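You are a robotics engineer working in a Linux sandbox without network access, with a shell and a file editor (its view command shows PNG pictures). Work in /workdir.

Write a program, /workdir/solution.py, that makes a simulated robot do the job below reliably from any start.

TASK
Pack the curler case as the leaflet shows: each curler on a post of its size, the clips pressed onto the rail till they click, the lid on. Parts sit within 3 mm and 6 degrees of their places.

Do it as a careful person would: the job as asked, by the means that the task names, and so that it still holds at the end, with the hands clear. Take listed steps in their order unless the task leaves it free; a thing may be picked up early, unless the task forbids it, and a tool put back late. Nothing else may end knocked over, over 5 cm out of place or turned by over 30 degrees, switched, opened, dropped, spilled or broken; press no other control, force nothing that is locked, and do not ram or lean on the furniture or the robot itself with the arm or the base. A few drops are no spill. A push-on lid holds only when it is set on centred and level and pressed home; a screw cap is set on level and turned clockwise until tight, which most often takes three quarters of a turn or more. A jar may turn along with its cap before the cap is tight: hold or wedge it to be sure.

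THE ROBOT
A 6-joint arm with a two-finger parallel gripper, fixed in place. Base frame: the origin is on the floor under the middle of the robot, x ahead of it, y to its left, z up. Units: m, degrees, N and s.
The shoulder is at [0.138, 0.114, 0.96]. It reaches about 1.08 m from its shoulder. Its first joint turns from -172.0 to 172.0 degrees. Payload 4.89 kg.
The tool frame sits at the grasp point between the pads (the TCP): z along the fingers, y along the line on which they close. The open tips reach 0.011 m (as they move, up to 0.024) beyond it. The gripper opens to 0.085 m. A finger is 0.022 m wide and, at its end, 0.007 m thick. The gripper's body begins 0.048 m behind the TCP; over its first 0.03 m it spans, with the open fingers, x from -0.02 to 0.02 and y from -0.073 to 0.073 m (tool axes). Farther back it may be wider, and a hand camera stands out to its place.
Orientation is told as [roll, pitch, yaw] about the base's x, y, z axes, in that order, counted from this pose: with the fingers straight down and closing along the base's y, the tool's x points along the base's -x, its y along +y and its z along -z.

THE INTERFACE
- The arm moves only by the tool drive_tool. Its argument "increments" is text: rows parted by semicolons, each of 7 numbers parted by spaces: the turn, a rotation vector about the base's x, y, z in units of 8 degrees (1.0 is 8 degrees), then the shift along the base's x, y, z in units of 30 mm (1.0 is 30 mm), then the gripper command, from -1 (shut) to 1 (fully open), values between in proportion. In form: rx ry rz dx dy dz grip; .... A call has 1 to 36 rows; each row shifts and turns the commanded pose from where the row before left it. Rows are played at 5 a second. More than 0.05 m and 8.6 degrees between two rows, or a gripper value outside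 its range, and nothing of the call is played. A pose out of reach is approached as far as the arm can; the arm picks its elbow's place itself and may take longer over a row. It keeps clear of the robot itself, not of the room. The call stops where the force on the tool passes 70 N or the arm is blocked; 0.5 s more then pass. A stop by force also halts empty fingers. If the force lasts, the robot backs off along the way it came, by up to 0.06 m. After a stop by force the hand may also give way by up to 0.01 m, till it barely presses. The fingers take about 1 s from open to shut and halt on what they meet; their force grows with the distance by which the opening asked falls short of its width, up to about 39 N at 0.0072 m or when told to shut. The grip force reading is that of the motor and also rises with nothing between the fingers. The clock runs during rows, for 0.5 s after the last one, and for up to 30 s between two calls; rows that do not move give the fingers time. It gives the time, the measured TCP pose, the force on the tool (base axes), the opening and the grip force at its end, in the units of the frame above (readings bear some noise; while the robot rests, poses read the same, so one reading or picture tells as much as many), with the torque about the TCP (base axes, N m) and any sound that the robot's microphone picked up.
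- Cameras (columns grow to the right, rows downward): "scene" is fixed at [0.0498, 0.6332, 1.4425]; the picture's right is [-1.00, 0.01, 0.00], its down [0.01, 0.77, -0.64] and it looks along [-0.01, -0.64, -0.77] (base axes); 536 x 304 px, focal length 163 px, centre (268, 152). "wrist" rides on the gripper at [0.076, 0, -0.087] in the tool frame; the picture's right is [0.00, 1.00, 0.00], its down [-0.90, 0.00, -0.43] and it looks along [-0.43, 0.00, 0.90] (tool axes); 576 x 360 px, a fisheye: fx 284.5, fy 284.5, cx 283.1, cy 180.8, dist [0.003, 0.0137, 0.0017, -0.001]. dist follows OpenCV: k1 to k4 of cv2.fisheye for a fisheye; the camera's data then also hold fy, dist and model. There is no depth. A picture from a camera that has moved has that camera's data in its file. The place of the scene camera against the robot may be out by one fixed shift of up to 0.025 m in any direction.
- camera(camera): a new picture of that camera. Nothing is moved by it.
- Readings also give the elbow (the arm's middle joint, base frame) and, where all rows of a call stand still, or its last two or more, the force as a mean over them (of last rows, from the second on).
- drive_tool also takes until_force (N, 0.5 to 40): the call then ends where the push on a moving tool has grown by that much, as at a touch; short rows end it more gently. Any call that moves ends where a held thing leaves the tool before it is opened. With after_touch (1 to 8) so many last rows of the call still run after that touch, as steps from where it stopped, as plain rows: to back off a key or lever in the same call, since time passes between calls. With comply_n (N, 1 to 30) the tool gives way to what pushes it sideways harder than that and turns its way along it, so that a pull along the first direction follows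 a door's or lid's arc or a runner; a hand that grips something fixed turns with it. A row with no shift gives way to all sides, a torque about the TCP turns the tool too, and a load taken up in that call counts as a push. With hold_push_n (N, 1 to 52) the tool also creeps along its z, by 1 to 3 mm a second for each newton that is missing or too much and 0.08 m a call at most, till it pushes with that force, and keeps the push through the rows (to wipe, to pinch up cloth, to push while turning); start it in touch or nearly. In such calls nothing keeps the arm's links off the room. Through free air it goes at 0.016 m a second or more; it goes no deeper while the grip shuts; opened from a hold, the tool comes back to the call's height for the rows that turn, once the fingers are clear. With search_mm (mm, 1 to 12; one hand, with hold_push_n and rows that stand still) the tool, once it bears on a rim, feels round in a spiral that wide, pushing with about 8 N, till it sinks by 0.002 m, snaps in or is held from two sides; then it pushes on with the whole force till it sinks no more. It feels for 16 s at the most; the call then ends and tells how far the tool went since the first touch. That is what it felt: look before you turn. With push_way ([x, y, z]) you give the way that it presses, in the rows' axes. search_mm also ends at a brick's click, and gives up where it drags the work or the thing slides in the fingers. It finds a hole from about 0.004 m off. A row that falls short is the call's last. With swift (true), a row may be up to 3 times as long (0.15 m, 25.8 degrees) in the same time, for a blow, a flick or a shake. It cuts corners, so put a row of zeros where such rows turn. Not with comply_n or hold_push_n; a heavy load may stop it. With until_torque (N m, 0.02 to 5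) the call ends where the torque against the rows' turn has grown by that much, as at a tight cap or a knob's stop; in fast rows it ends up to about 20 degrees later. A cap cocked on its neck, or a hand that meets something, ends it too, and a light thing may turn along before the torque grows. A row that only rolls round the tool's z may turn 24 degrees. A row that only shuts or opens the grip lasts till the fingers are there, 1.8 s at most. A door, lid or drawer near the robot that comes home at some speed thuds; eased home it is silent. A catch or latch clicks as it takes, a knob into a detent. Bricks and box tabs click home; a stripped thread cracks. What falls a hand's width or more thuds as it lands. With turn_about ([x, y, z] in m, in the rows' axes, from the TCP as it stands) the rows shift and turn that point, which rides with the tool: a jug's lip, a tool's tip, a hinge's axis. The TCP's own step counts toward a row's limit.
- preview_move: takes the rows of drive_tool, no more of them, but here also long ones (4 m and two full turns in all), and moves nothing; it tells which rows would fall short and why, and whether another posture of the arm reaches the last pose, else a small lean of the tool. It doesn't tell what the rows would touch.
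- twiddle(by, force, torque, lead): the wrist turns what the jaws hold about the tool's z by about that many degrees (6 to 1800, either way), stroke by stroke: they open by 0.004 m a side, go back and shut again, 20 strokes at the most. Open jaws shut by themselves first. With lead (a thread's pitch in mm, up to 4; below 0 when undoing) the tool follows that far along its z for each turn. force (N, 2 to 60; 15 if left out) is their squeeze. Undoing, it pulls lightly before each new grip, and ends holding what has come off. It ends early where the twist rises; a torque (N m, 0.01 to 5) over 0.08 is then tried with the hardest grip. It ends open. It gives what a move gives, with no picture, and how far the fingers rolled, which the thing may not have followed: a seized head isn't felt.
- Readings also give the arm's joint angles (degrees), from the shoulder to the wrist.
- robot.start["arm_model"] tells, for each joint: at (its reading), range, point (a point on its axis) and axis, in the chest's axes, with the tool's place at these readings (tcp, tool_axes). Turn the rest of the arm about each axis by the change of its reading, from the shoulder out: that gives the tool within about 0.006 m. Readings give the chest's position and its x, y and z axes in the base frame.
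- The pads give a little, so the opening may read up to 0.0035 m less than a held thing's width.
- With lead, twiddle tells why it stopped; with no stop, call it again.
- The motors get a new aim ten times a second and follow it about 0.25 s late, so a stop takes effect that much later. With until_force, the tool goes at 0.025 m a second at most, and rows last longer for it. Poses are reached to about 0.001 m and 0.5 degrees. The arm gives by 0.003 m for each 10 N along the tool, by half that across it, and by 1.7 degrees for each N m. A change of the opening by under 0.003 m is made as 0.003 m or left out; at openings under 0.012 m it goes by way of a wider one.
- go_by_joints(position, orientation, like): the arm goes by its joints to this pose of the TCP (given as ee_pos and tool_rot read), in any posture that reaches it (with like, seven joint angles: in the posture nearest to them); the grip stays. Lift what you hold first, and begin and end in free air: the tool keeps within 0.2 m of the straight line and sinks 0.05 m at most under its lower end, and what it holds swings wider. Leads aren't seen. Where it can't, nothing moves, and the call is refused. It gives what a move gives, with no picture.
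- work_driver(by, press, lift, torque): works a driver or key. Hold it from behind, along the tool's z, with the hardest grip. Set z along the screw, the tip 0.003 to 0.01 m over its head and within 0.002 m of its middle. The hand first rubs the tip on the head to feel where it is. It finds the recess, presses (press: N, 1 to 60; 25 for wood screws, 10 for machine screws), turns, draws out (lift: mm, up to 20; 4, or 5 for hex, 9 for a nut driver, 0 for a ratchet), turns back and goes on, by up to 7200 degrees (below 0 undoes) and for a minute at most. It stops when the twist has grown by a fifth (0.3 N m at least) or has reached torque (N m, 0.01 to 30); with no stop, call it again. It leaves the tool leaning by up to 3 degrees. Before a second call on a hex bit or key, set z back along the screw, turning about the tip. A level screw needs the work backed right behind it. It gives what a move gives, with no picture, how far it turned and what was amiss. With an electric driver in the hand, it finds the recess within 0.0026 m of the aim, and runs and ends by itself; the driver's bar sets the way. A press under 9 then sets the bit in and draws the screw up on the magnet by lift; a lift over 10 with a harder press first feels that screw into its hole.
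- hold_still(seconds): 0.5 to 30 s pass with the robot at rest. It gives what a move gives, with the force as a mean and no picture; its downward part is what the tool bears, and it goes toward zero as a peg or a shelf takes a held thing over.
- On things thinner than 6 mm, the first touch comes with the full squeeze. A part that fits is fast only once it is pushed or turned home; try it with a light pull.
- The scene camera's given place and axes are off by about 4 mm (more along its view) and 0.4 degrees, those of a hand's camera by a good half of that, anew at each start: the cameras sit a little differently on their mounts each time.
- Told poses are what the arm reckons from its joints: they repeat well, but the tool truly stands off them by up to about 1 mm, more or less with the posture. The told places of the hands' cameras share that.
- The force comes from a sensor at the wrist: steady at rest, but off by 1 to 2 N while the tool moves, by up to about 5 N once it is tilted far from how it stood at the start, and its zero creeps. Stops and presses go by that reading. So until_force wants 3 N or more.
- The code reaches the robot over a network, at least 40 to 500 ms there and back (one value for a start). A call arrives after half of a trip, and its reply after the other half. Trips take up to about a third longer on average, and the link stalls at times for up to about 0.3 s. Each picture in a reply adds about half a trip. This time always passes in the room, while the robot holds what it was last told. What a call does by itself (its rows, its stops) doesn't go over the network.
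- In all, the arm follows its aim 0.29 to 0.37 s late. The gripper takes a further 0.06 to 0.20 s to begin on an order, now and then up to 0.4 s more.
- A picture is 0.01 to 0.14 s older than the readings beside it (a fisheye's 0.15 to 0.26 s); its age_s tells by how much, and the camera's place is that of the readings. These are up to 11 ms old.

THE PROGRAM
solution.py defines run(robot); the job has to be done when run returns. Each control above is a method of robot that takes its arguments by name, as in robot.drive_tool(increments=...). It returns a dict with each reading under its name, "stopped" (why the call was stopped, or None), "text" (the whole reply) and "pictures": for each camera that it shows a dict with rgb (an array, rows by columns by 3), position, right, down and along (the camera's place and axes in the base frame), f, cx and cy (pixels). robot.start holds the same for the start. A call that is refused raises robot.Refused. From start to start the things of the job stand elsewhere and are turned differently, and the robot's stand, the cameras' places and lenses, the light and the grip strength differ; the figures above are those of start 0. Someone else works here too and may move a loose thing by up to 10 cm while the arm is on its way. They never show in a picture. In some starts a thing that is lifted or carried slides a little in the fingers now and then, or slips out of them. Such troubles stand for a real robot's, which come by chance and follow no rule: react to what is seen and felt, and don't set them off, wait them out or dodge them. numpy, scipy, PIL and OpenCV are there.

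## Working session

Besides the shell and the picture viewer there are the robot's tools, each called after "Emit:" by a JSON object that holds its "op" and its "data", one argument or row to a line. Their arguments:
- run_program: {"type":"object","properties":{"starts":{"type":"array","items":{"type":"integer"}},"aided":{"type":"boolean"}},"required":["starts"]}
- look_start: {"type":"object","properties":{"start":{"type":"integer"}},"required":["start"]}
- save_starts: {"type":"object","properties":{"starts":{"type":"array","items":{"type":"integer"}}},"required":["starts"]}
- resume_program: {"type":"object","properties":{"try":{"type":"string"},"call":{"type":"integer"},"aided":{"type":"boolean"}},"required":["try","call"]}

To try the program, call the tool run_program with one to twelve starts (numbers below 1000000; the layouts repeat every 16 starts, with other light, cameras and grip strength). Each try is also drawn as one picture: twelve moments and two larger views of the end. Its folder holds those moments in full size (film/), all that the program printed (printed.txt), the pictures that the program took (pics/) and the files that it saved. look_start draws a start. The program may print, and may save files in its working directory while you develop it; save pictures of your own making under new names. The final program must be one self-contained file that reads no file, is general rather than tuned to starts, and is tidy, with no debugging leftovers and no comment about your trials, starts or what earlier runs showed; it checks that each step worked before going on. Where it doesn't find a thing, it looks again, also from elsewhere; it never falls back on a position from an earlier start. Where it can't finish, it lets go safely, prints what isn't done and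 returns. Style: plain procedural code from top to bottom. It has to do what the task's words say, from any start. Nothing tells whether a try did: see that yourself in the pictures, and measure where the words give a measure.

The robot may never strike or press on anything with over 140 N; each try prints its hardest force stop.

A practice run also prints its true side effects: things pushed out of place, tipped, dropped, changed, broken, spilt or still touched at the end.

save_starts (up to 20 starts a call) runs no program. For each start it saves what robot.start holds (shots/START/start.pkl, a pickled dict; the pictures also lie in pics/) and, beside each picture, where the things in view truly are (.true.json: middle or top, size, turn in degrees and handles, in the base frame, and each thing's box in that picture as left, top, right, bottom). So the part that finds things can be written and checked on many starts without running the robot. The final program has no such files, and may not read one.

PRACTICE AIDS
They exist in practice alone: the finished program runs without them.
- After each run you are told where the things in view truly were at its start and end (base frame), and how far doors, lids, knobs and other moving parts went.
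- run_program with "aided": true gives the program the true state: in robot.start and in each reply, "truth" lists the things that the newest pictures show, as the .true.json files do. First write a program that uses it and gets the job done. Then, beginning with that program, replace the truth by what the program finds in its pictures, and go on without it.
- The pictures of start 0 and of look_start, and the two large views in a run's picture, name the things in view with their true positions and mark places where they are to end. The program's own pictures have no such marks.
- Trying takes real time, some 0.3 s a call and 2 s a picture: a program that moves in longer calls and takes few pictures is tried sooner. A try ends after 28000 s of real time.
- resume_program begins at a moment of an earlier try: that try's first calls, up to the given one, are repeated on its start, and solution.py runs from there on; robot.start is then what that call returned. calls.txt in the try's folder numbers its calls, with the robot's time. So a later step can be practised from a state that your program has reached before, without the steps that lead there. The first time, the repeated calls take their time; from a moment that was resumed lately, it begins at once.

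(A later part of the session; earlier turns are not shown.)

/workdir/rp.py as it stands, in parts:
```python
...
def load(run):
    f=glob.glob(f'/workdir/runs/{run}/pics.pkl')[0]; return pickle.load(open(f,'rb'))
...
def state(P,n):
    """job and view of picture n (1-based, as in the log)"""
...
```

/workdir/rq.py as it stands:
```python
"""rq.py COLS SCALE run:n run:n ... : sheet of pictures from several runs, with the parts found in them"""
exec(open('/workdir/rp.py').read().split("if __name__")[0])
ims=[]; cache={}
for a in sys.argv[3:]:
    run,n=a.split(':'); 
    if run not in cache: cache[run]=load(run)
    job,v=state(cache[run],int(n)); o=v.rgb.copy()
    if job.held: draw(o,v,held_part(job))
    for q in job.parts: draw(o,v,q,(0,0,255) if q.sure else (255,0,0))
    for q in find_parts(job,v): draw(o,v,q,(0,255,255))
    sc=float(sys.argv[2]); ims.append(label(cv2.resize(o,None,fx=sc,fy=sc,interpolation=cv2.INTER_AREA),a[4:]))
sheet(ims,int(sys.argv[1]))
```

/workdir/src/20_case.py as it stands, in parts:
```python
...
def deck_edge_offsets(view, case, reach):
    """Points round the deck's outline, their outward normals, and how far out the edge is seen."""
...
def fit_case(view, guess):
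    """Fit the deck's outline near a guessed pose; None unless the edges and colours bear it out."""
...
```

Emit:
{"op": "run_program", "data": {
  "starts": [1013,2005,3011,4000,5003,6004,7009,8014,9004,10007]
}}

```text
start 1013: the program ran to its end; ended at 1266 s after 604 calls; force stops 0; side effects: none; picture: runs/024_start1013/film.png
truly, at the start (base frame, m): curler case middle [0.591, 0.073, 0.781], turned 90.0 degrees; large curler middle [0.701, -0.232, 0.77], turned 82.0 degrees; large curler middle [0.708, -0.165, 0.77], turned 63.0 degrees; large curler middle [0.466, -0.177, 0.77], turned 138.0 degrees; large curler middle [0.623, -0.188, 0.77], turned 13.0 degrees; medium curler middle [0.386, -0.124, 0.77], turned 84.0 degrees; medium curler middle [0.502, -0.304, 0.77], turned 52.0 degrees; medium curler middle [0.812, -0.292, 0.77], turned -69.0 degrees; medium curler middle [0.496, -0.388, 0.77], turned 51.0 degrees; small curler middle [0.35, -0.229, 0.77], turned -155.0 degrees; small curler middle [0.537, -0.202, 0.77], turned -101.0 degrees; small curler middle [0.64, -0.375, 0.77], turned 75.0 degrees; small curler middle [0.578, -0.289, 0.77], turned -24.0 degrees; curler case lid middle [0.582, 0.439, 0.791], turned 7.0 degrees; curler clip middle [0.494, 0.282, 0.748], turned 96.0 degrees; curler clip middle [0.393, 0.236, 0.748], turned -25.0 degrees
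truly, at the end (base frame, m): curler case middle [0.59, 0.075, 0.781], turned 90.0 degrees; large curler middle [0.524, 0.043, 0.812], turned 111.0 degrees; large curler middle [0.525, -0.021, 0.812], turned 49.0 degrees; large curler middle [0.524, 0.171, 0.812], turned -177.0 degrees; large curler middle [0.524, 0.107, 0.812], turned 58.0 degrees; medium curler middle [0.578, 0.043, 0.812], turned 114.0 degrees; medium curler middle [0.578, 0.107, 0.812], turned 95.0 degrees; medium curler middle [0.578, -0.021, 0.812], turned -53.0 degrees; medium curler middle [0.577, 0.171, 0.812], turned 128.0 degrees; small curler middle [0.624, 0.043, 0.812], turned -32.0 degrees; small curler middle [0.623, 0.171, 0.812], turned -56.0 degrees; small curler middle [0.624, -0.021, 0.812], turned 135.0 degrees; small curler middle [0.624, 0.107, 0.812], turned 23.0 degrees; curler case lid middle [0.59, 0.076, 0.825], turned -90.0 degrees; curler clip middle [0.668, 0.095, 0.801], turned 90.0 degrees; curler clip middle [0.668, 0.015, 0.801], turned 90.0 degrees
The case is packed and its lid is on.

start 2005: the program ran to its end; ended at 1149 s after 636 calls; force stops 0; side effects: none; picture: runs/024_start2005/film.png
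truly, at the start (base frame, m): curler case middle [0.591, 0.074, 0.781], turned 90.0 degrees; large curler middle [0.701, -0.232, 0.77], turned 82.0 degrees; large curler middle [0.708, -0.165, 0.77], turned 63.0 degrees; large curler middle [0.466, -0.176, 0.77], turned 138.0 degrees; large curler middle [0.623, -0.188, 0.77], turned 13.0 degrees; medium curler middle [0.386, -0.124, 0.77], turned 84.0 degrees; medium curler middle [0.502, -0.303, 0.77], turned 52.0 degrees; medium curler middle [0.812, -0.292, 0.77], turned -69.0 degrees; medium curler middle [0.496, -0.388, 0.77], turned 51.0 degrees; small curler middle [0.35, -0.229, 0.77], turned -155.0 degrees; small curler middle [0.538, -0.202, 0.77], turned -101.0 degrees; small curler middle [0.641, -0.375, 0.77], turned 75.0 degrees; small curler middle [0.578, -0.288, 0.77], turned -24.0 degrees; curler case lid middle [0.582, 0.439, 0.791], turned 7.0 degrees; curler clip middle [0.494, 0.283, 0.748], turned 96.0 degrees; curler clip middle [0.393, 0.237, 0.748], turned -25.0 degrees
truly, at the end (base frame, m): curler case middle [0.589, 0.074, 0.781], turned 90.0 degrees; large curler middle [0.523, 0.043, 0.812], turned 112.0 degrees; large curler middle [0.523, -0.022, 0.812], turned 49.0 degrees; large curler middle [0.523, 0.17, 0.812], turned -177.0 degrees; large curler middle [0.523, 0.106, 0.812], turned 73.0 degrees; medium curler middle [0.576, 0.042, 0.812], turned 114.0 degrees; medium curler middle [0.577, 0.106, 0.812], turned 97.0 degrees; medium curler middle [0.577, -0.021, 0.812], turned -54.0 degrees; medium curler middle [0.577, 0.17, 0.812], turned 127.0 degrees; small curler middle [0.622, 0.042, 0.812], turned -20.0 degrees; small curler middle [0.623, 0.17, 0.812], turned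 -56.0 degrees; small curler middle [0.623, -0.021, 0.812], turned 135.0 degrees; small curler middle [0.623, 0.106, 0.812], turned 22.0 degrees; curler case lid middle [0.589, 0.074, 0.825], turned -90.0 degrees; curler clip middle [0.667, 0.094, 0.801], turned 90.0 degrees; curler clip middle [0.667, 0.014, 0.801], turned -90.0 degrees
The case is packed and its lid is on.

start 3011: the program ran to its end; ended at 963 s after 587 calls; force stops 0; side effects: none; picture: runs/024_start3011/film.png
truly, at the start (base frame, m): curler case middle [0.58, 0.4, 0.781], turned -90.0 degrees; large curler middle [0.415, 0.095, 0.77], turned 90.0 degrees; large curler middle [0.683, 0.616, 0.77], turned 118.0 degrees; large curler middle [0.482, 0.032, 0.77], turned -127.0 degrees; large curler middle [0.653, 0.101, 0.77], turned -128.0 degrees; medium curler middle [0.589, 0.206, 0.77], turned 68.0 degrees; medium curler middle [0.763, 0.105, 0.77], turned 31.0 degrees; medium curler middle [0.519, 0.103, 0.77], turned 149.0 degrees; medium curler middle [0.514, 0.221, 0.77], turned 163.0 degrees; small curler middle [0.764, 0.043, 0.77], turned -83.0 degrees; small curler middle [0.48, -0.06, 0.77], turned -98.0 degrees; small curler middle [0.579, 0.087, 0.77], turned -131.0 degrees; small curler middle [0.67, 0.183, 0.77], turned -101.0 degrees; curler case lid middle [0.668, 0.793, 0.791], turned 9.0 degrees; curler clip middle [0.469, 0.712, 0.748], turned -67.0 degrees; curler clip middle [0.478, 0.922, 0.748], turned -82.0 degrees
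truly, at the end (base frame, m): curler case middle [0.579, 0.4, 0.781], turned -90.0 degrees; large curler middle [0.645, 0.432, 0.812], turned 121.0 degrees; large curler middle [0.646, 0.304, 0.812], turned 119.0 degrees; large curler middle [0.645, 0.368, 0.812], turned -81.0 degrees; large curler middle [0.645, 0.497, 0.812], turned -98.0 degrees; medium curler middle [0.591, 0.431, 0.812], turned 83.0 degrees; medium curler middle [0.592, 0.303, 0.812], turned 47.0 degrees; medium curler middle [0.591, 0.496, 0.812], turned -180.0 degrees; medium curler middle [0.591, 0.368, 0.812], turned -136.0 degrees; small curler middle [0.546, 0.304, 0.812], turned -53.0 degrees; small curler middle [0.544, 0.495, 0.812], turned -37.0 degrees; small curler middle [0.545, 0.431, 0.812], turned -100.0 degrees; small curler middle [0.546, 0.368, 0.812], turned -85.0 degrees; curler case lid middle [0.579, 0.401, 0.825], turned 90.0 degrees; curler clip middle [0.502, 0.3, 0.801], turned 90.0 degrees; curler clip middle [0.501, 0.46, 0.801], turned 91.0 degrees
The case is packed and its lid is on.

start 4000: the program ran to its end; ended at 1107 s after 587 calls; force stops 0; side effects: none; picture: runs/024_start4000/film.png
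truly, at the start (base frame, m): curler case middle [0.553, 0.257, 0.781], turned -46.0 degrees; large curler middle [0.674, -0.111, 0.77], turned 102.0 degrees; large curler middle [0.625, 0.416, 0.77], turned 153.0 degrees; large curler middle [0.921, 0.17, 0.77], turned 102.0 degrees; large curler middle [0.737, 0.343, 0.77], turned -113.0 degrees; medium curler middle [0.534, 0.027, 0.77], turned 127.0 degrees; medium curler middle [0.805, 0.133, 0.77], turned 136.0 degrees; medium curler middle [0.729, 0.171, 0.77], turned -163.0 degrees; medium curler middle [0.82, 0.224, 0.77], turned 35.0 degrees; small curler middle [0.895, -0.046, 0.77], turned 146.0 degrees; small curler middle [0.679, 0.1, 0.77], turned 63.0 degrees; small curler middle [0.784, 0.025, 0.77], turned 81.0 degrees; small curler middle [0.602, 0.006, 0.77], turned 71.0 degrees; curler case lid middle [0.345, 0.522, 0.791], turned 147.0 degrees; curler clip middle [0.31, 0.302, 0.748], turned -19.0 degrees; curler clip middle [0.207, 0.386, 0.748], turned -61.0 degrees
truly, at the end (base frame, m): curler case middle [0.554, 0.257, 0.781], turned -46.0 degrees; large curler middle [0.534, 0.372, 0.812], turned 146.0 degrees; large curler middle [0.668, 0.233, 0.812], turned 137.0 degrees; large curler middle [0.624, 0.28, 0.812], turned 71.0 degrees; large curler middle [0.579, 0.325, 0.812], turned -113.0 degrees; medium curler middle [0.496, 0.334, 0.812], turned 150.0 degrees; medium curler middle [0.585, 0.243, 0.812], turned 150.0 degrees; medium curler middle [0.629, 0.197, 0.812], turned -133.0 degrees; medium curler middle [0.541, 0.288, 0.812], turned 49.0 degrees; small curler middle [0.597, 0.164, 0.812], turned -170.0 degrees; small curler middle [0.552, 0.211, 0.812], turned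 77.0 degrees; small curler middle [0.463, 0.302, 0.812], turned 110.0 degrees; small curler middle [0.507, 0.256, 0.812], turned 100.0 degrees; curler case lid middle [0.554, 0.257, 0.825], turned 134.0 degrees; curler clip middle [0.567, 0.131, 0.801], turned 134.0 degrees; curler clip middle [0.54, 0.159, 0.801], turned 134.0 degrees
The case is packed and its lid is on.

start 5003: the program ran to its end; ended at 940 s after 547 calls; force stops 0; side effects: none; picture: runs/024_start5003/film.png
truly, at the start (base frame, m): curler case middle [0.569, 0.475, 0.781], turned -92.0 degrees; large curler middle [0.594, 0.278, 0.77], turned -145.0 degrees; large curler middle [0.733, 0.361, 0.77], turned 134.0 degrees; large curler middle [0.66, 0.028, 0.77], turned 161.0 degrees; large curler middle [0.415, 0.26, 0.77], turned 164.0 degrees; medium curler middle [0.518, 0.252, 0.77], turned -132.0 degrees; medium curler middle [0.737, 0.165, 0.77], turned 137.0 degrees; medium curler middle [0.556, 0.177, 0.77], turned -90.0 degrees; medium curler middle [0.725, 0.266, 0.77], turned 81.0 degrees; small curler middle [0.48, 0.156, 0.77], turned 24.0 degrees; small curler middle [0.667, 0.215, 0.77], turned 137.0 degrees; small curler middle [0.736, 0.488, 0.77], turned 11.0 degrees; small curler middle [0.795, 0.092, 0.77], turned 99.0 degrees; curler case lid middle [0.64, 0.878, 0.791], turned -168.0 degrees; curler clip middle [0.429, 0.86, 0.748], turned -27.0 degrees; curler clip middle [0.511, 0.68, 0.748], turned -70.0 degrees
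truly, at the end (base frame, m): curler case middle [0.569, 0.475, 0.781], turned -92.0 degrees; large curler middle [0.632, 0.377, 0.812], turned -161.0 degrees; large curler middle [0.633, 0.441, 0.812], turned 118.0 degrees; large curler middle [0.638, 0.568, 0.812], turned -156.0 degrees; large curler middle [0.636, 0.504, 0.812], turned -153.0 degrees; medium curler middle [0.582, 0.506, 0.812], turned -118.0 degrees; medium curler middle [0.584, 0.571, 0.812], turned 166.0 degrees; medium curler middle [0.58, 0.442, 0.812], turned -61.0 degrees; medium curler middle [0.578, 0.378, 0.812], turned 94.0 degrees; small curler middle [0.537, 0.571, 0.812], turned 67.0 degrees; small curler middle [0.536, 0.508, 0.812], turned 165.0 degrees; small curler middle [0.531, 0.38, 0.812], turned 9.0 degrees; small curler middle [0.534, 0.444, 0.812], turned 127.0 degrees; curler case lid middle [0.569, 0.475, 0.825], turned -91.0 degrees; curler clip middle [0.488, 0.377, 0.801], turned 88.0 degrees; curler clip middle [0.49, 0.457, 0.801], turned -92.0 degrees
The case is packed and its lid is on.

start 6004: the program ran to its end; ended at 937 s after 564 calls; force stops 0; side effects: none; picture: runs/024_start6004/film.png
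truly, at the start (base frame, m): curler case middle [0.532, 0.423, 0.781], turned -91.0 degrees; large curler middle [0.483, 0.083, 0.77], turned 176.0 degrees; large curler middle [0.732, 0.343, 0.77], turned 83.0 degrees; large curler middle [0.678, 0.001, 0.77], turned 112.0 degrees; large curler middle [0.724, 0.527, 0.77], turned -5.0 degrees; medium curler middle [0.419, 0.006, 0.77], turned -113.0 degrees; medium curler middle [0.717, 0.219, 0.77], turned -81.0 degrees; medium curler middle [0.486, 0.224, 0.77], turned -113.0 degrees; medium curler middle [0.59, -0.082, 0.77], turned -70.0 degrees; small curler middle [0.742, 0.143, 0.77], turned 102.0 degrees; small curler middle [0.381, 0.229, 0.77], turned 124.0 degrees; small curler middle [0.521, 0.15, 0.77], turned 55.0 degrees; small curler middle [0.63, 0.199, 0.77], turned -65.0 degrees; curler case lid middle [0.551, 0.758, 0.791], turned 92.0 degrees; curler clip middle [0.391, 0.955, 0.748], turned 30.0 degrees; curler clip middle [0.403, 0.665, 0.748], turned 28.0 degrees
truly, at the end (base frame, m): curler case middle [0.531, 0.423, 0.781], turned -91.0 degrees; large curler middle [0.598, 0.519, 0.812], turned -170.0 degrees; large curler middle [0.597, 0.455, 0.812], turned 67.0 degrees; large curler middle [0.596, 0.391, 0.812], turned 111.0 degrees; large curler middle [0.596, 0.327, 0.812], turned -20.0 degrees; medium curler middle [0.542, 0.392, 0.812], turned -40.0 degrees; medium curler middle [0.544, 0.52, 0.812], turned -52.0 degrees; medium curler middle [0.544, 0.456, 0.812], turned -100.0 degrees; medium curler middle [0.542, 0.328, 0.812], turned -25.0 degrees; small curler middle [0.497, 0.393, 0.812], turned 132.0 degrees; small curler middle [0.496, 0.328, 0.812], turned 123.0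 degrees; small curler middle [0.498, 0.52, 0.812], turned 85.0 degrees; small curler middle [0.498, 0.457, 0.812], turned -35.0 degrees; curler case lid middle [0.531, 0.424, 0.825], turned 89.0 degrees; curler clip middle [0.453, 0.405, 0.801], turned 89.0 degrees; curler clip middle [0.452, 0.365, 0.801], turned 89.0 degrees
The case is packed and its lid is on.

start 7009: the program ran to its end; ended at 987 s after 527 calls; force stops 0; side effects: none; picture: runs/024_start7009/film.png
truly, at the start (base frame, m): curler case middle [0.401, -0.601, 0.781], turned -135.0 degrees; large curler middle [0.008, -0.866, 0.77], turned 163.0 degrees; large curler middle [0.575, -0.724, 0.77], turned 57.0 degrees; large curler middle [0.188, -0.667, 0.77], turned 95.0 degrees; large curler middle [0.309, -0.774, 0.77], turned -136.0 degrees; medium curler middle [0.137, -0.723, 0.77], turned -146.0 degrees; medium curler middle [0.263, -0.917, 0.77], turned -45.0 degrees; medium curler middle [0.171, -0.842, 0.77], turned 161.0 degrees; medium curler middle [0.067, -0.79, 0.77], turned -119.0 degrees; small curler middle [0.431, -0.855, 0.77], turned -52.0 degrees; small curler middle [0.354, -0.87, 0.77], turned -175.0 degrees; small curler middle [0.255, -0.825, 0.77], turned -53.0 degrees; small curler middle [0.222, -0.545, 0.77], turned 144.0 degrees; curler case lid middle [0.696, -0.469, 0.791], turned -136.0 degrees; curler clip middle [0.489, -0.384, 0.748], turned -80.0 degrees; curler clip middle [0.588, -0.294, 0.748], turned -85.0 degrees
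truly, at the end (base frame, m): curler case middle [0.402, -0.601, 0.781], turned -135.0 degrees; large curler middle [0.426, -0.671, 0.812], turned -168.0 degrees; large curler middle [0.38, -0.716, 0.812], turned 41.0 degrees; large curler middle [0.516, -0.581, 0.812], turned 125.0 degrees; large curler middle [0.47, -0.626, 0.812], turned -107.0 degrees; medium curler middle [0.433, -0.588, 0.812], turned -117.0 degrees; medium curler middle [0.342, -0.677, 0.812], turned -31.0 degrees; medium curler middle [0.388, -0.632, 0.812], turned 176.0 degrees; medium curler middle [0.478, -0.542, 0.812], turned -90.0 degrees; small curler middle [0.31, -0.644, 0.812], turned -53.0 degrees; small curler middle [0.401, -0.554, 0.812], turned -161.0 degrees; small curler middle [0.446, -0.51, 0.812], turned -38.0 degrees; small curler middle [0.355, -0.6, 0.812], turned 159.0 degrees; curler case lid middle [0.401, -0.601, 0.825], turned -135.0 degrees; curler clip middle [0.332, -0.56, 0.801], turned 45.0 degrees; curler clip middle [0.276, -0.616, 0.801], turned 45.0 degrees
The case is packed and its lid is on.

start 8014: the program ran to its end; ended at 1059 s after 588 calls; force stops 0; side effects: none; picture: runs/024_start8014/film.png
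truly, at the start (base frame, m): curler case middle [0.58, 0.35, 0.781], turned -90.0 degrees; large curler middle [0.578, -0.004, 0.77], turned -164.0 degrees; large curler middle [0.415, 0.083, 0.77], turned -50.0 degrees; large curler middle [0.602, 0.102, 0.77], turned 174.0 degrees; large curler middle [0.808, -0.085, 0.77], turned 67.0 degrees; medium curler middle [0.536, 0.143, 0.77], turned 175.0 degrees; medium curler middle [0.529, -0.093, 0.77], turned 56.0 degrees; medium curler middle [0.404, 0.303, 0.77], turned -24.0 degrees; medium curler middle [0.423, 0.225, 0.77], turned -45.0 degrees; small curler middle [0.76, 0.116, 0.77], turned 82.0 degrees; small curler middle [0.754, 0.07, 0.77], turned -84.0 degrees; small curler middle [0.758, 0.358, 0.77], turned 78.0 degrees; small curler middle [0.476, -0.032, 0.77], turned -59.0 degrees; curler case lid middle [0.647, 0.651, 0.791], turned -92.0 degrees; curler clip middle [0.422, 0.614, 0.748], turned -77.0 degrees; curler clip middle [0.441, 0.729, 0.748], turned 1.0 degrees
truly, at the end (base frame, m): curler case middle [0.581, 0.35, 0.781], turned -91.0 degrees; large curler middle [0.644, 0.253, 0.812], turned 169.0 degrees; large curler middle [0.647, 0.381, 0.812], turned -21.0 degrees; large curler middle [0.649, 0.444, 0.812], turned -161.0 degrees; large curler middle [0.646, 0.317, 0.812], turned 126.0 degrees; medium curler middle [0.593, 0.382, 0.812], turned -170.0 degrees; medium curler middle [0.595, 0.446, 0.812], turned 112.0 degrees; medium curler middle [0.59, 0.254, 0.812], turned -12.0 degrees; medium curler middle [0.592, 0.318, 0.812], turned -45.0 degrees; small curler middle [0.546, 0.319, 0.812], turned 96.0 degrees; small curler middle [0.547, 0.383, 0.812], turned -28.0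 degrees; small curler middle [0.544, 0.255, 0.812], turned 75.0 degrees; small curler middle [0.549, 0.447, 0.812], turned 2.0 degrees; curler case lid middle [0.581, 0.351, 0.825], turned -91.0 degrees; curler clip middle [0.5, 0.252, 0.801], turned -91.0 degrees; curler clip middle [0.501, 0.292, 0.801], turned 89.0 degrees
The case is packed and its lid is on.

start 9004: the program ran to its end; ended at 1213 s after 647 calls; force stops 0; side effects: none; picture: runs/024_start9004/film.png
truly, at the start (base frame, m): curler case middle [0.553, 0.505, 0.781], turned -89.0 degrees; large curler middle [0.636, 0.079, 0.77], turned 37.0 degrees; large curler middle [0.531, 0.291, 0.77], turned -25.0 degrees; large curler middle [0.707, 0.074, 0.77], turned -180.0 degrees; large curler middle [0.772, 0.506, 0.77], turned -176.0 degrees; medium curler middle [0.61, 0.227, 0.77], turned 34.0 degrees; medium curler middle [0.631, 0.305, 0.77], turned 177.0 degrees; medium curler middle [0.455, 0.25, 0.77], turned -88.0 degrees; medium curler middle [0.718, 0.374, 0.77], turned -102.0 degrees; small curler middle [0.408, 0.408, 0.77], turned -99.0 degrees; small curler middle [0.482, 0.192, 0.77], turned 2.0 degrees; small curler middle [0.706, 0.286, 0.77], turned 124.0 degrees; small curler middle [0.693, 0.189, 0.77], turned 165.0 degrees; curler case lid middle [0.657, 0.87, 0.791], turned -93.0 degrees; curler clip middle [0.491, 0.926, 0.748], turned -62.0 degrees; curler clip middle [0.406, 0.658, 0.748], turned 174.0 degrees
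truly, at the end (base frame, m): curler case middle [0.553, 0.505, 0.781], turned -89.0 degrees; large curler middle [0.617, 0.603, 0.812], turned 83.0 degrees; large curler middle [0.619, 0.539, 0.812], turned -39.0 degrees; large curler middle [0.62, 0.475, 0.812], turned -134.0 degrees; large curler middle [0.622, 0.411, 0.812], turned -176.0 degrees; medium curler middle [0.565, 0.537, 0.812], turned 80.0 degrees; medium curler middle [0.566, 0.473, 0.812], turned -165.0 degrees; medium curler middle [0.563, 0.602, 0.812], turned -57.0 degrees; medium curler middle [0.568, 0.409, 0.812], turned -100.0 degrees; small curler middle [0.519, 0.537, 0.812], turned -98.0 degrees; small curler middle [0.522, 0.408, 0.812], turned 4.0 degrees; small curler middle [0.517, 0.6, 0.812], turned 160.0 degrees; small curler middle [0.521, 0.472, 0.812], turned -164.0 degrees; curler case lid middle [0.554, 0.505, 0.825], turned -89.0 degrees; curler clip middle [0.476, 0.483, 0.801], turned -88.0 degrees; curler clip middle [0.475, 0.523, 0.801], turned 91.0 degrees
The case is packed and its lid is on.

start 10007: the program ran to its end; ended at 1028 s after 553 calls; force stops 0; side effects: none; picture: runs/024_start10007/film.png
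truly, at the start (base frame, m): curler case middle [0.644, 0.433, 0.781], turned -92.0 degrees; large curler middle [0.702, 0.008, 0.77], turned 86.0 degrees; large curler middle [0.756, 0.233, 0.77], turned -86.0 degrees; large curler middle [0.496, 0.029, 0.77], turned -100.0 degrees; large curler middle [0.506, 0.117, 0.77], turned -56.0 degrees; medium curler middle [0.589, -0.031, 0.77], turned -115.0 degrees; medium curler middle [0.646, 0.244, 0.77], turned 105.0 degrees; medium curler middle [0.468, 0.254, 0.77], turned -137.0 degrees; medium curler middle [0.669, 0.078, 0.77], turned 168.0 degrees; small curler middle [0.77, 0.013, 0.77], turned 137.0 degrees; small curler middle [0.44, 0.35, 0.77], turned -177.0 degrees; small curler middle [0.54, 0.22, 0.77], turned -4.0 degrees; small curler middle [0.801, 0.422, 0.77], turned -81.0 degrees; curler case lid middle [0.759, 0.807, 0.791], turned -107.0 degrees; curler clip middle [0.558, 0.869, 0.748], turned 122.0 degrees; curler clip middle [0.49, 0.829, 0.748], turned 41.0 degrees
truly, at the end (base frame, m): curler case middle [0.645, 0.433, 0.781], turned -92.0 degrees; large curler middle [0.709, 0.399, 0.812], turned 144.0 degrees; large curler middle [0.707, 0.335, 0.812], turned -88.0 degrees; large curler middle [0.713, 0.462, 0.812], turned -87.0 degrees; large curler middle [0.715, 0.526, 0.812], turned -43.0 degrees; medium curler middle [0.661, 0.529, 0.812], turned -72.0 degrees; medium curler middle [0.653, 0.337, 0.812], turned 163.0 degrees; medium curler middle [0.656, 0.401, 0.812], turned -125.0 degrees; medium curler middle [0.658, 0.465, 0.812], turned -168.0 degrees; small curler middle [0.609, 0.403, 0.812], turned 165.0 degrees; small curler middle [0.612, 0.467, 0.812], turned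 -179.0 degrees; small curler middle [0.615, 0.53, 0.812], turned 24.0 degrees; small curler middle [0.607, 0.338, 0.812], turned -84.0 degrees; curler case lid middle [0.645, 0.433, 0.825], turned -92.0 degrees; curler clip middle [0.569, 0.496, 0.801], turned 88.0 degrees; curler clip middle [0.564, 0.376, 0.801], turned 88.0 degrees
The case is packed and its lid is on.
```

```bash
cd /workdir; ls runs | tail -12; python3 odd.py 024 12; for d in runs/024*; do echo -n "$(grep -c "heard: snap" $d/log.txt) "; done; echo; wc -l solution.py
```

```text
023_start127
023_start128
024_start10007
024_start1013
024_start2005
024_start3011
024_start4000
024_start5003
024_start6004
024_start7009
024_start8014
024_start9004
== 024_start1013 The case is packed and its lid is on. [1265.5 p82] END calls 522 cpu 48
   [266.4 p27] NOTE not taken
   [1183.9 p77] down clip True [-0.007 -0.091 10.199] [0.4, -0.7, -1.5] 0.0155
== 024_start2005 The case is packed and its lid is on. [1148.9 p92] END calls 544 cpu 50
   [233.4 p27] NOTE not taken
   [303.5 p33] ca case moved -2.5 -2.0 0.1
   [323.6 p35] NOTE case doubted False
   [326.6 p36] ca case moved 2.8 2.6 -0.0
   [343.6 p38] ca case moved -2.8 2.9 0.0
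   [364.9 p40] NOTE case doubted False
   [368.0 p41] ca case moved 2.6 -2.9 0.0
   [420.2 p46] ca case moved -2.4 -2.5 -0.1
   [444.6 p48] NOTE case doubted False
   [447.7 p49] ca case moved 2.5 2.1 0.0
   [579.5 p58] down clip True [-0.206 -0.346 6.898] [0.1, -0.3, 0.2] 0.0155
   [594.6 p59] ca case moved -2.7 2.5 -0.2
   ... 18
== 024_start3011 The case is packed and its lid is on. [962.9 p81] END calls 506 cpu 44
   [152.1 p21] NOTE not taken
   [296.8 p35] down medium True [-0.367 0.209 36.798] [0.1, 0.4, -0.2] 0.0332
== 024_start4000 The case is packed and its lid is on. [1106.4 p83] END calls 504 cpu 43
   [ 91.6 p14] NOTE not taken
   [500.5 p48] STOP stopped in row 17: the held thing left the tool; the commanded pose is now the measured one [0.6138, 0.0303, 0.8134] [0.0, -0.4, -0.8]
   [501.9 p48] ARRIVE False [ 0.436 0.093 34.135] 0.5 [0.613 0.03 0.779] [-35.0, 32.1, 0.0, 128.7, 152.7, 30.8, 80.8]
   [501.9 p48] LOST clip 0.0 [0.614 0.03 0.813] False
== 024_start5003 The case is packed and its lid is on. [940.1 p78] END calls 469 cpu 33
== 024_start6004 The case is packed and its lid is on. [936.5 p78] END calls 486 cpu 38
   [482.7 p50] down clip True [ 0.036 -0.206 10.102] [-0.7, -0.4, -0.6] 0.0157
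   [701.0 p63] down clip True [ 0.648 -0.082 14.301] [0.0, -0.1, 0.0] 0.0157
   [874.8 p73] down clip True [-0.598 -0.5 14.8 ] [0.0, -0.2, 0.8] 0.0157
== 024_start7009 The case is packed and its lid is on. [986.4 p76] END calls 451 cpu 37
   [420.6 p41] NOTE not taken
== 024_start8014 The case is packed and its lid is on. [1058.6 p83] END calls 505 cpu 45
   [ 68.0 p11] STOP stopped in row 5: the held thing left the tool; the commanded pose is now the measured one [0.6033, 0.1652, 0.8924] [-0.4, -0.2, 0.3]
   [ 69.2 p11] ARRIVE False [ -42.656 -281.43 -25. ] 28.2 [0.646 0.446 0.917] [3.2, 18.2, 0.0, 107.6, 126.1, 89.8, -58.8]
   [ 69.2 p11] LOST large 0.0 [0.603 0.165 0.892] False
   [507.2 p50] down small True [ 0.491 -0.208 36.399] [-0.3, 0.3, 0.2] 0.0262
   [533.8 p52] grasped 0.0 20.0 [-0.244 -0.448 -1.03 ]
   [535.5 p52] NOTE not taken
   [1020.0 p80] ARRIVE False [0.785 0.693 2.453] 0.2 [0.538 0.621 0.858] [42.6, 46.9, 0.0, 65.2, 112.0, 90.2, -45.4]
   [1033.8 p81] down lid True [ 0.586 0.313 38.9 ] [-0.4, 0.3, -2.1] 0.0179
   [1036.3 p81] down lid True [-1.214 0.413 7.4 ] [-0.5, 0.3, -0.6] 0.0179
== 024_start9004 The case is packed and its lid is on. [1212.3 p96] END calls 551 cpu 49
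   [153.2 p20] STOP stopped in row 4: the held thing left the tool; the commanded pose is now the measured one [0.704, 0.0764, 0.8642] [0.6, 1.1, 0.9]
   [157.6 p20] LOST large 0.0 [0.654 0.12 0.805] False
   [179.0 p24] NOTE not taken
   [199.6 p26] down large True [-0.1 0.123 40.825] [0.2, 0.3, 1.1] 0.04
   [202.4 p26] down large True [-0.3 0.023 4.425] [0.4, 0.2, 2.6] 0.04
   [429.0 p43] down medium True [ 0.545 0.287 37. ] [-0.1, 0.0, 0.3] 0.0333
   [457.6 p45] STOP stopped in row 4: the held thing left the tool; the commanded pose is now the measured one [0.4951, 0.3401, 0.8919] [-0.2, -0.4, 1.3]
   [458.9 p45] ARRIVE False [ -21.818 -260.445 -25.401] 20.2 [0.517 0.6 0.917] [23.9, 16.5, 0.0, 110.0, 126.4, 89.8, 42.6]
   [458.9 p45] LOST small 0.0 [0.495 0.34 0.892] True
   [539.8 p54] take small pack lean 0 skew 0 w 0.027 cost 1.59 False [693.67 189.298 770.017] [0. 0. 1.]
   [539.8 p54] NOTE not taken
   [595.1 p60] take small tip lean -30 skew 0 w 0.027 cost 4.24 False [712.228 167.471 753.517] [ 0.681 -0.732 0. ]
   ... 13
== 024_start10007 The case is packed and its lid is on. [1028.0 p78] END calls 475 cpu 38
   [383.5 p39] NOTE not taken
6 6 6 6 6 6 6 6 6 6 
1615 solution.py
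```

```bash
cd /workdir; grep -h calibrated runs/02[134]*/log.txt | cut -c12-140 | awk '{$1=$1};1' | head -30; grep -E "\] case|doubted" runs/024_start2005/log.txt | sed 's/np.float64//; s/array//' | cut -c1-90 | head -24
```

```text
calibrated 55 10 [-0.089 2.547 -0.751 -2.532 6.224 -7.82 ] 0.7398217037761956 0.10137516313049844
calibrated 62 11 [ 0.987 -0.822 2.039 0.48 -1.619 -1.805] 0.7403238135638558 0.09443999121590352
calibrated 70 12 [ 0.042 -2.926 -2.649 -1.019 -0.662 -5.349] 0.7405241444888765 0.07961109808818295
calibrated 66 11 [-1.761 3.114 0.77 3.136 1.931 -1.25 ] 0.7403534550736964 0.06361897204936895
calibrated 59 11 [-0.126 0.358 1.656 2.227 3.951 0.596] 0.7403556455993147 0.08003203181016261
calibrated 70 12 [-1.301 0.959 -2.74 -0.988 0.42 1.978] 0.7405427067564843 0.08242889753764707
calibrated 55 10 [-1.169 0.56 -1.018 -4.882 3.872 0.724] 0.7406223838145319 0.08445168855978125
calibrated 67 12 [ 0.242 0.453 -1.18 -2.993 0.386 -2.692] 0.7401197656346634 0.10447550171350706
calibrated 58 10 [ 3.237 1.451 5.282 -0.827 4.822 0.252] 0.7398559812972548 0.10909093941543802
calibrated 58 12 [-0.4 -0.029 -0.728 -5.263 1.863 0.616] 0.7414277508095141 0.09371071012171228
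calibrated 65 12 [ 2.316 1.267 0.052 0.591 2.752 -3.073] 0.7408133444062973 0.08023481998048965
calibrated 58 10 [-1.808 0.847 -3.054 -1.489 -3.462 -1.843] 0.7402274422905308 0.07652244552291165
calibrated 71 12 [-1.079 0.353 0.37 -0.153 6.861 -1.229] 0.7399864557848451 0.07048117914519025
calibrated 62 10 [-1.036 0.752 -5.714 0.21 4.738 -0.421] 0.7400535664981867 0.06122311812183767
calibrated 38 8 [ 0.922 -0.374 0.401 -4.089 4.428 3.579] 0.7397872485433195 0.06550339910329228
calibrated 67 12 [ 0.679 2.825 1.169 -1.405 -1.007 0.326] 0.7406824440530694 0.06049912443065608
calibrated 62 12 [ 0.299 1.204 1.791 -4.543 -0.944 -4.08 ] 0.7400365166716615 0.08761641427865641
calibrated 57 9 [ 1.727 -2.213 -0.637 4.008 1.496 0.677] 0.7403606853510022 0.09265323760192246
calibrated 66 12 [-0.277 1.033 4.688 -5.841 -3.379 -1.512] 0.7396818588326372 0.14618481034969832
calibrated 68 12 [ 3.064 0.258 -2.836 -1.034 6.356 -4.191] 0.7399283115614882 0.09192909687141848
calibrated 68 11 [-0.042 1.958 0.36 0.863 2.139 -1.013] 0.7404162888987823 0.07066373938262416
calibrated 63 11 [1.352 1.866 2.539 0.66 2.061 0.832] 0.7409695582583009 0.08656194140399975
calibrated 64 11 [-3.478 1.418 1.548 -5.63 5.367 -1.961] 0.7405766373103482 0.07681385797829421
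calibrated 68 13 [-0.985 0.232 -1.028 -0.297 -4.271 -0.246] 0.7401458270001231 0.117002780791708
calibrated 63 11 [ 1.416 1.347 -1.946 -6.261 6.197 5.558] 0.740538261548925 0.09235475411544058
calibrated 61 12 [ 2.644 1.228 -1.271 0.968 4.08 -2.444] 0.7404856697474395 0.08969550871604781
calibrated 69 12 [ 2.218 3.152 -0.586 1.085 0.351 -6.401] 0.7400167818967361 0.071320466968956
[ 32.8 p8] case (([590.021,  74.261, 739.928]), (89.72923561526949))
[ 88.0 p14] case (([589.557,  74.234, 739.928]), (89.7834760179269))
[121.7 p17] case (([589.792,  74.378, 739.928]), (89.84616327626046))
[156.5 p20] case (([589.583,  74.199, 739.928]), (89.81773146457826))
[189.0 p23] case (([589.597,  74.515, 739.928]), (89.8075165215962))
[225.7 p26] case (([589.28 ,  73.974, 739.928]), (89.77048900405079))
[264.4 p30] case (([589.609,  73.802, 739.928]), (89.74414411304672))
[303.5 p33] case (([587.071,  71.76 , 739.928]), (89.81845742596512))
[323.6 p35] NOTE case doubted False
[326.6 p36] case (([589.894,  74.318, 739.928]), (89.77496072808029))
[343.6 p38] case (([587.108,  77.266, 739.928]), (89.77674397146161))
[364.9 p40] NOTE case doubted False
[368.0 p41] case (([589.676,  74.389, 739.928]), (89.7788815742798))
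[384.8 p43] case (([589.665,  74.488, 739.928]), (89.79145978636969))
[420.2 p46] case (([587.285,  71.957, 739.928]), (89.73709941277271))
[444.6 p48] NOTE case doubted False
[447.7 p49] case (([589.775,  74.01 , 739.928]), (89.73959307490587))
[464.4 p51] case (([589.527,  74.04 , 739.928]), (89.76446720700156))
[497.7 p54] case (([589.72 ,  74.52 , 739.928]), (89.82141326183437))
[594.6 p59] case (([587.004,  77.   , 739.928]), (89.629185748777))
[669.6 p63] NOTE case doubted False
[675.7 p64] case (([589.516,  74.446, 739.928]), (89.68230741213996))
[700.2 p66] case (([589.508,  74.344, 739.928]), (89.67028541829349))
[792.1 p71] case (([586.335,  77.335, 739.928]), (89.90909950938244))
```

```bash
cd /workdir; cat > t32.py <<'E'
import sys,re
run=sys.argv[1]; sys.argv=sys.argv[:1]
exec(open('/workdir/rp.py').read().split("if __name__")[0])
P=load(run)
for l in open(f'/workdir/runs/{run}/log.txt'):
    m=re.match(r'\[ *[\d.]+ p(\d+)\] case ',l)
    if not m: continue
    n=int(m.group(1)); job,v=state(P,n)
    if not job.case or n>62: continue
    c=fit_case(v,job.case); pl,no,of=deck_edge_offsets(v,c,0.006); loc=np.round(no@c.rot[:,:2])
    s=[(int(k.sum()),round(float(np.median(of[k])*1000),1) if k.any() else None) for k in [(loc==d).all(axis=1) for d in ((1,0),(-1,0),(0,1),(0,-1))]]
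    print(n,(c.pos[:2]*1000).round(1),P[n-1]['reply']['tool_rot'],P[n-1]['reply']['ee_pos'],'age',P[n-1]['pic'].get('age_s'),s)
E
python3 t32.py 024_start2005
```

```text
Traceback (most recent call last):
  File "/workdir/t32.py", line 4, in <module>
    P=load(run)
  File "<string>", line 5, in load
IndexError: list index out of range
```

```bash
cd /workdir; ls runs/024_start2005; sed -i 's/^run=sys.argv\[1\]/RUN=sys.argv[1]/; s/load(run)/load(RUN)/; s/{run}/{RUN}/' t32.py; python3 t32.py 024_start2005; python3 rq.py 2 1 024_start2005:30 024_start2005:33 024_start2005:38 024_start2005:36
```

```text
calls.txt
film
film.png
log.txt
pics
pics.pkl
printed.txt
solution.py
14 [589.6  74.2] [0.0, 0.1, -0.1] [0.6055, 0.0736, 0.9648] age 0.185 [(33, -0.1), (41, -0.3), (60, -0.7), (59, -5.5)]
17 [589.8  74.4] [-0.2, 0.1, -0.2] [0.6054, 0.0745, 0.9646] age 0.181 [(31, -0.1), (41, -0.2), (60, -0.5), (46, -1.1)]
20 [589.6  74.2] [0.1, 0.2, -0.3] [0.6064, 0.0738, 0.9647] age 0.195 [(32, 0.0), (41, -0.4), (60, -0.7), (57, -5.4)]
23 [589.6  74.5] [-0.4, -0.2, 0.0] [0.6049, 0.0742, 0.9642] age 0.182 [(32, -0.3), (30, -0.1), (60, -0.8), (55, -5.1)]
26 [589.3  74. ] [0.2, -0.3, -0.3] [0.6046, 0.0742, 0.9649] age 0.183 [(21, -0.1), (31, -0.5), (60, -0.8), (60, -5.4)]
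30 [589.6  73.8] [0.1, 0.2, 0.0] [0.6045, 0.0737, 0.9652] age 0.2 [(20, 0.1), (31, -0.4), (60, -0.7), (46, -0.7)]
33 [587.1  71.8] [0.4, -0.2, -0.2] [0.6054, 0.0733, 0.965] age 0.194 [(20, 2.4), (31, -3.0), (60, -3.2), (57, -3.4)]
36 [589.9  74.3] [0.1, -0.1, -0.3] [0.6029, 0.0717, 0.9648] age 0.199 [(22, -0.1), (31, -0.2), (60, -0.4), (39, -0.8)]
38 [587.1  77.3] [-0.1, -0.2, 0.0] [0.6053, 0.074, 0.9651] age 0.177 [(21, -2.9), (22, 2.5), (60, -3.1), (56, -3.3)]
41 [589.7  74.4] [0.2, -0.1, -0.1] [0.6033, 0.0773, 0.9649] age 0.206 [(21, -0.4), (20, -0.2), (60, -0.7), (33, -0.8)]
43 [589.7  74.5] [0.1, 0.1, -0.1] [0.6051, 0.0748, 0.9646] age 0.204 [(15, -0.1), (20, -0.3), (60, -0.6), (45, -1.3)]
46 [587.3  72. ] [-0.1, -0.2, -0.1] [0.6054, 0.0746, 0.9647] age 0.177 [(16, 2.4), (20, -2.7), (60, -3.1), (53, -3.2)]
49 [589.8  74. ] [0.2, -0.1, -0.2] [0.6035, 0.0717, 0.9651] age 0.195 [(16, 0.2), (20, -0.3), (60, -0.7), (41, -0.8)]
51 [589.5  74. ] [-0.5, 0.0, -0.2] [0.605, 0.0744, 0.9655] age 0.2 [(16, 0.1), (20, -0.4), (60, -0.7), (55, -0.9)]
54 [589.7  74.5] [0.1, 0.3, -0.5] [0.6049, 0.0738, 0.9651] age 0.175 [(15, -0.3), (14, -0.1), (60, -0.7), (24, -2.0)]
59 [587.  77.] [-0.1, 0.0, -0.5] [0.6063, 0.0747, 0.9652] age 0.205 [(16, -2.9), (14, 2.6), (60, -3.1), (33, -3.3)]
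```

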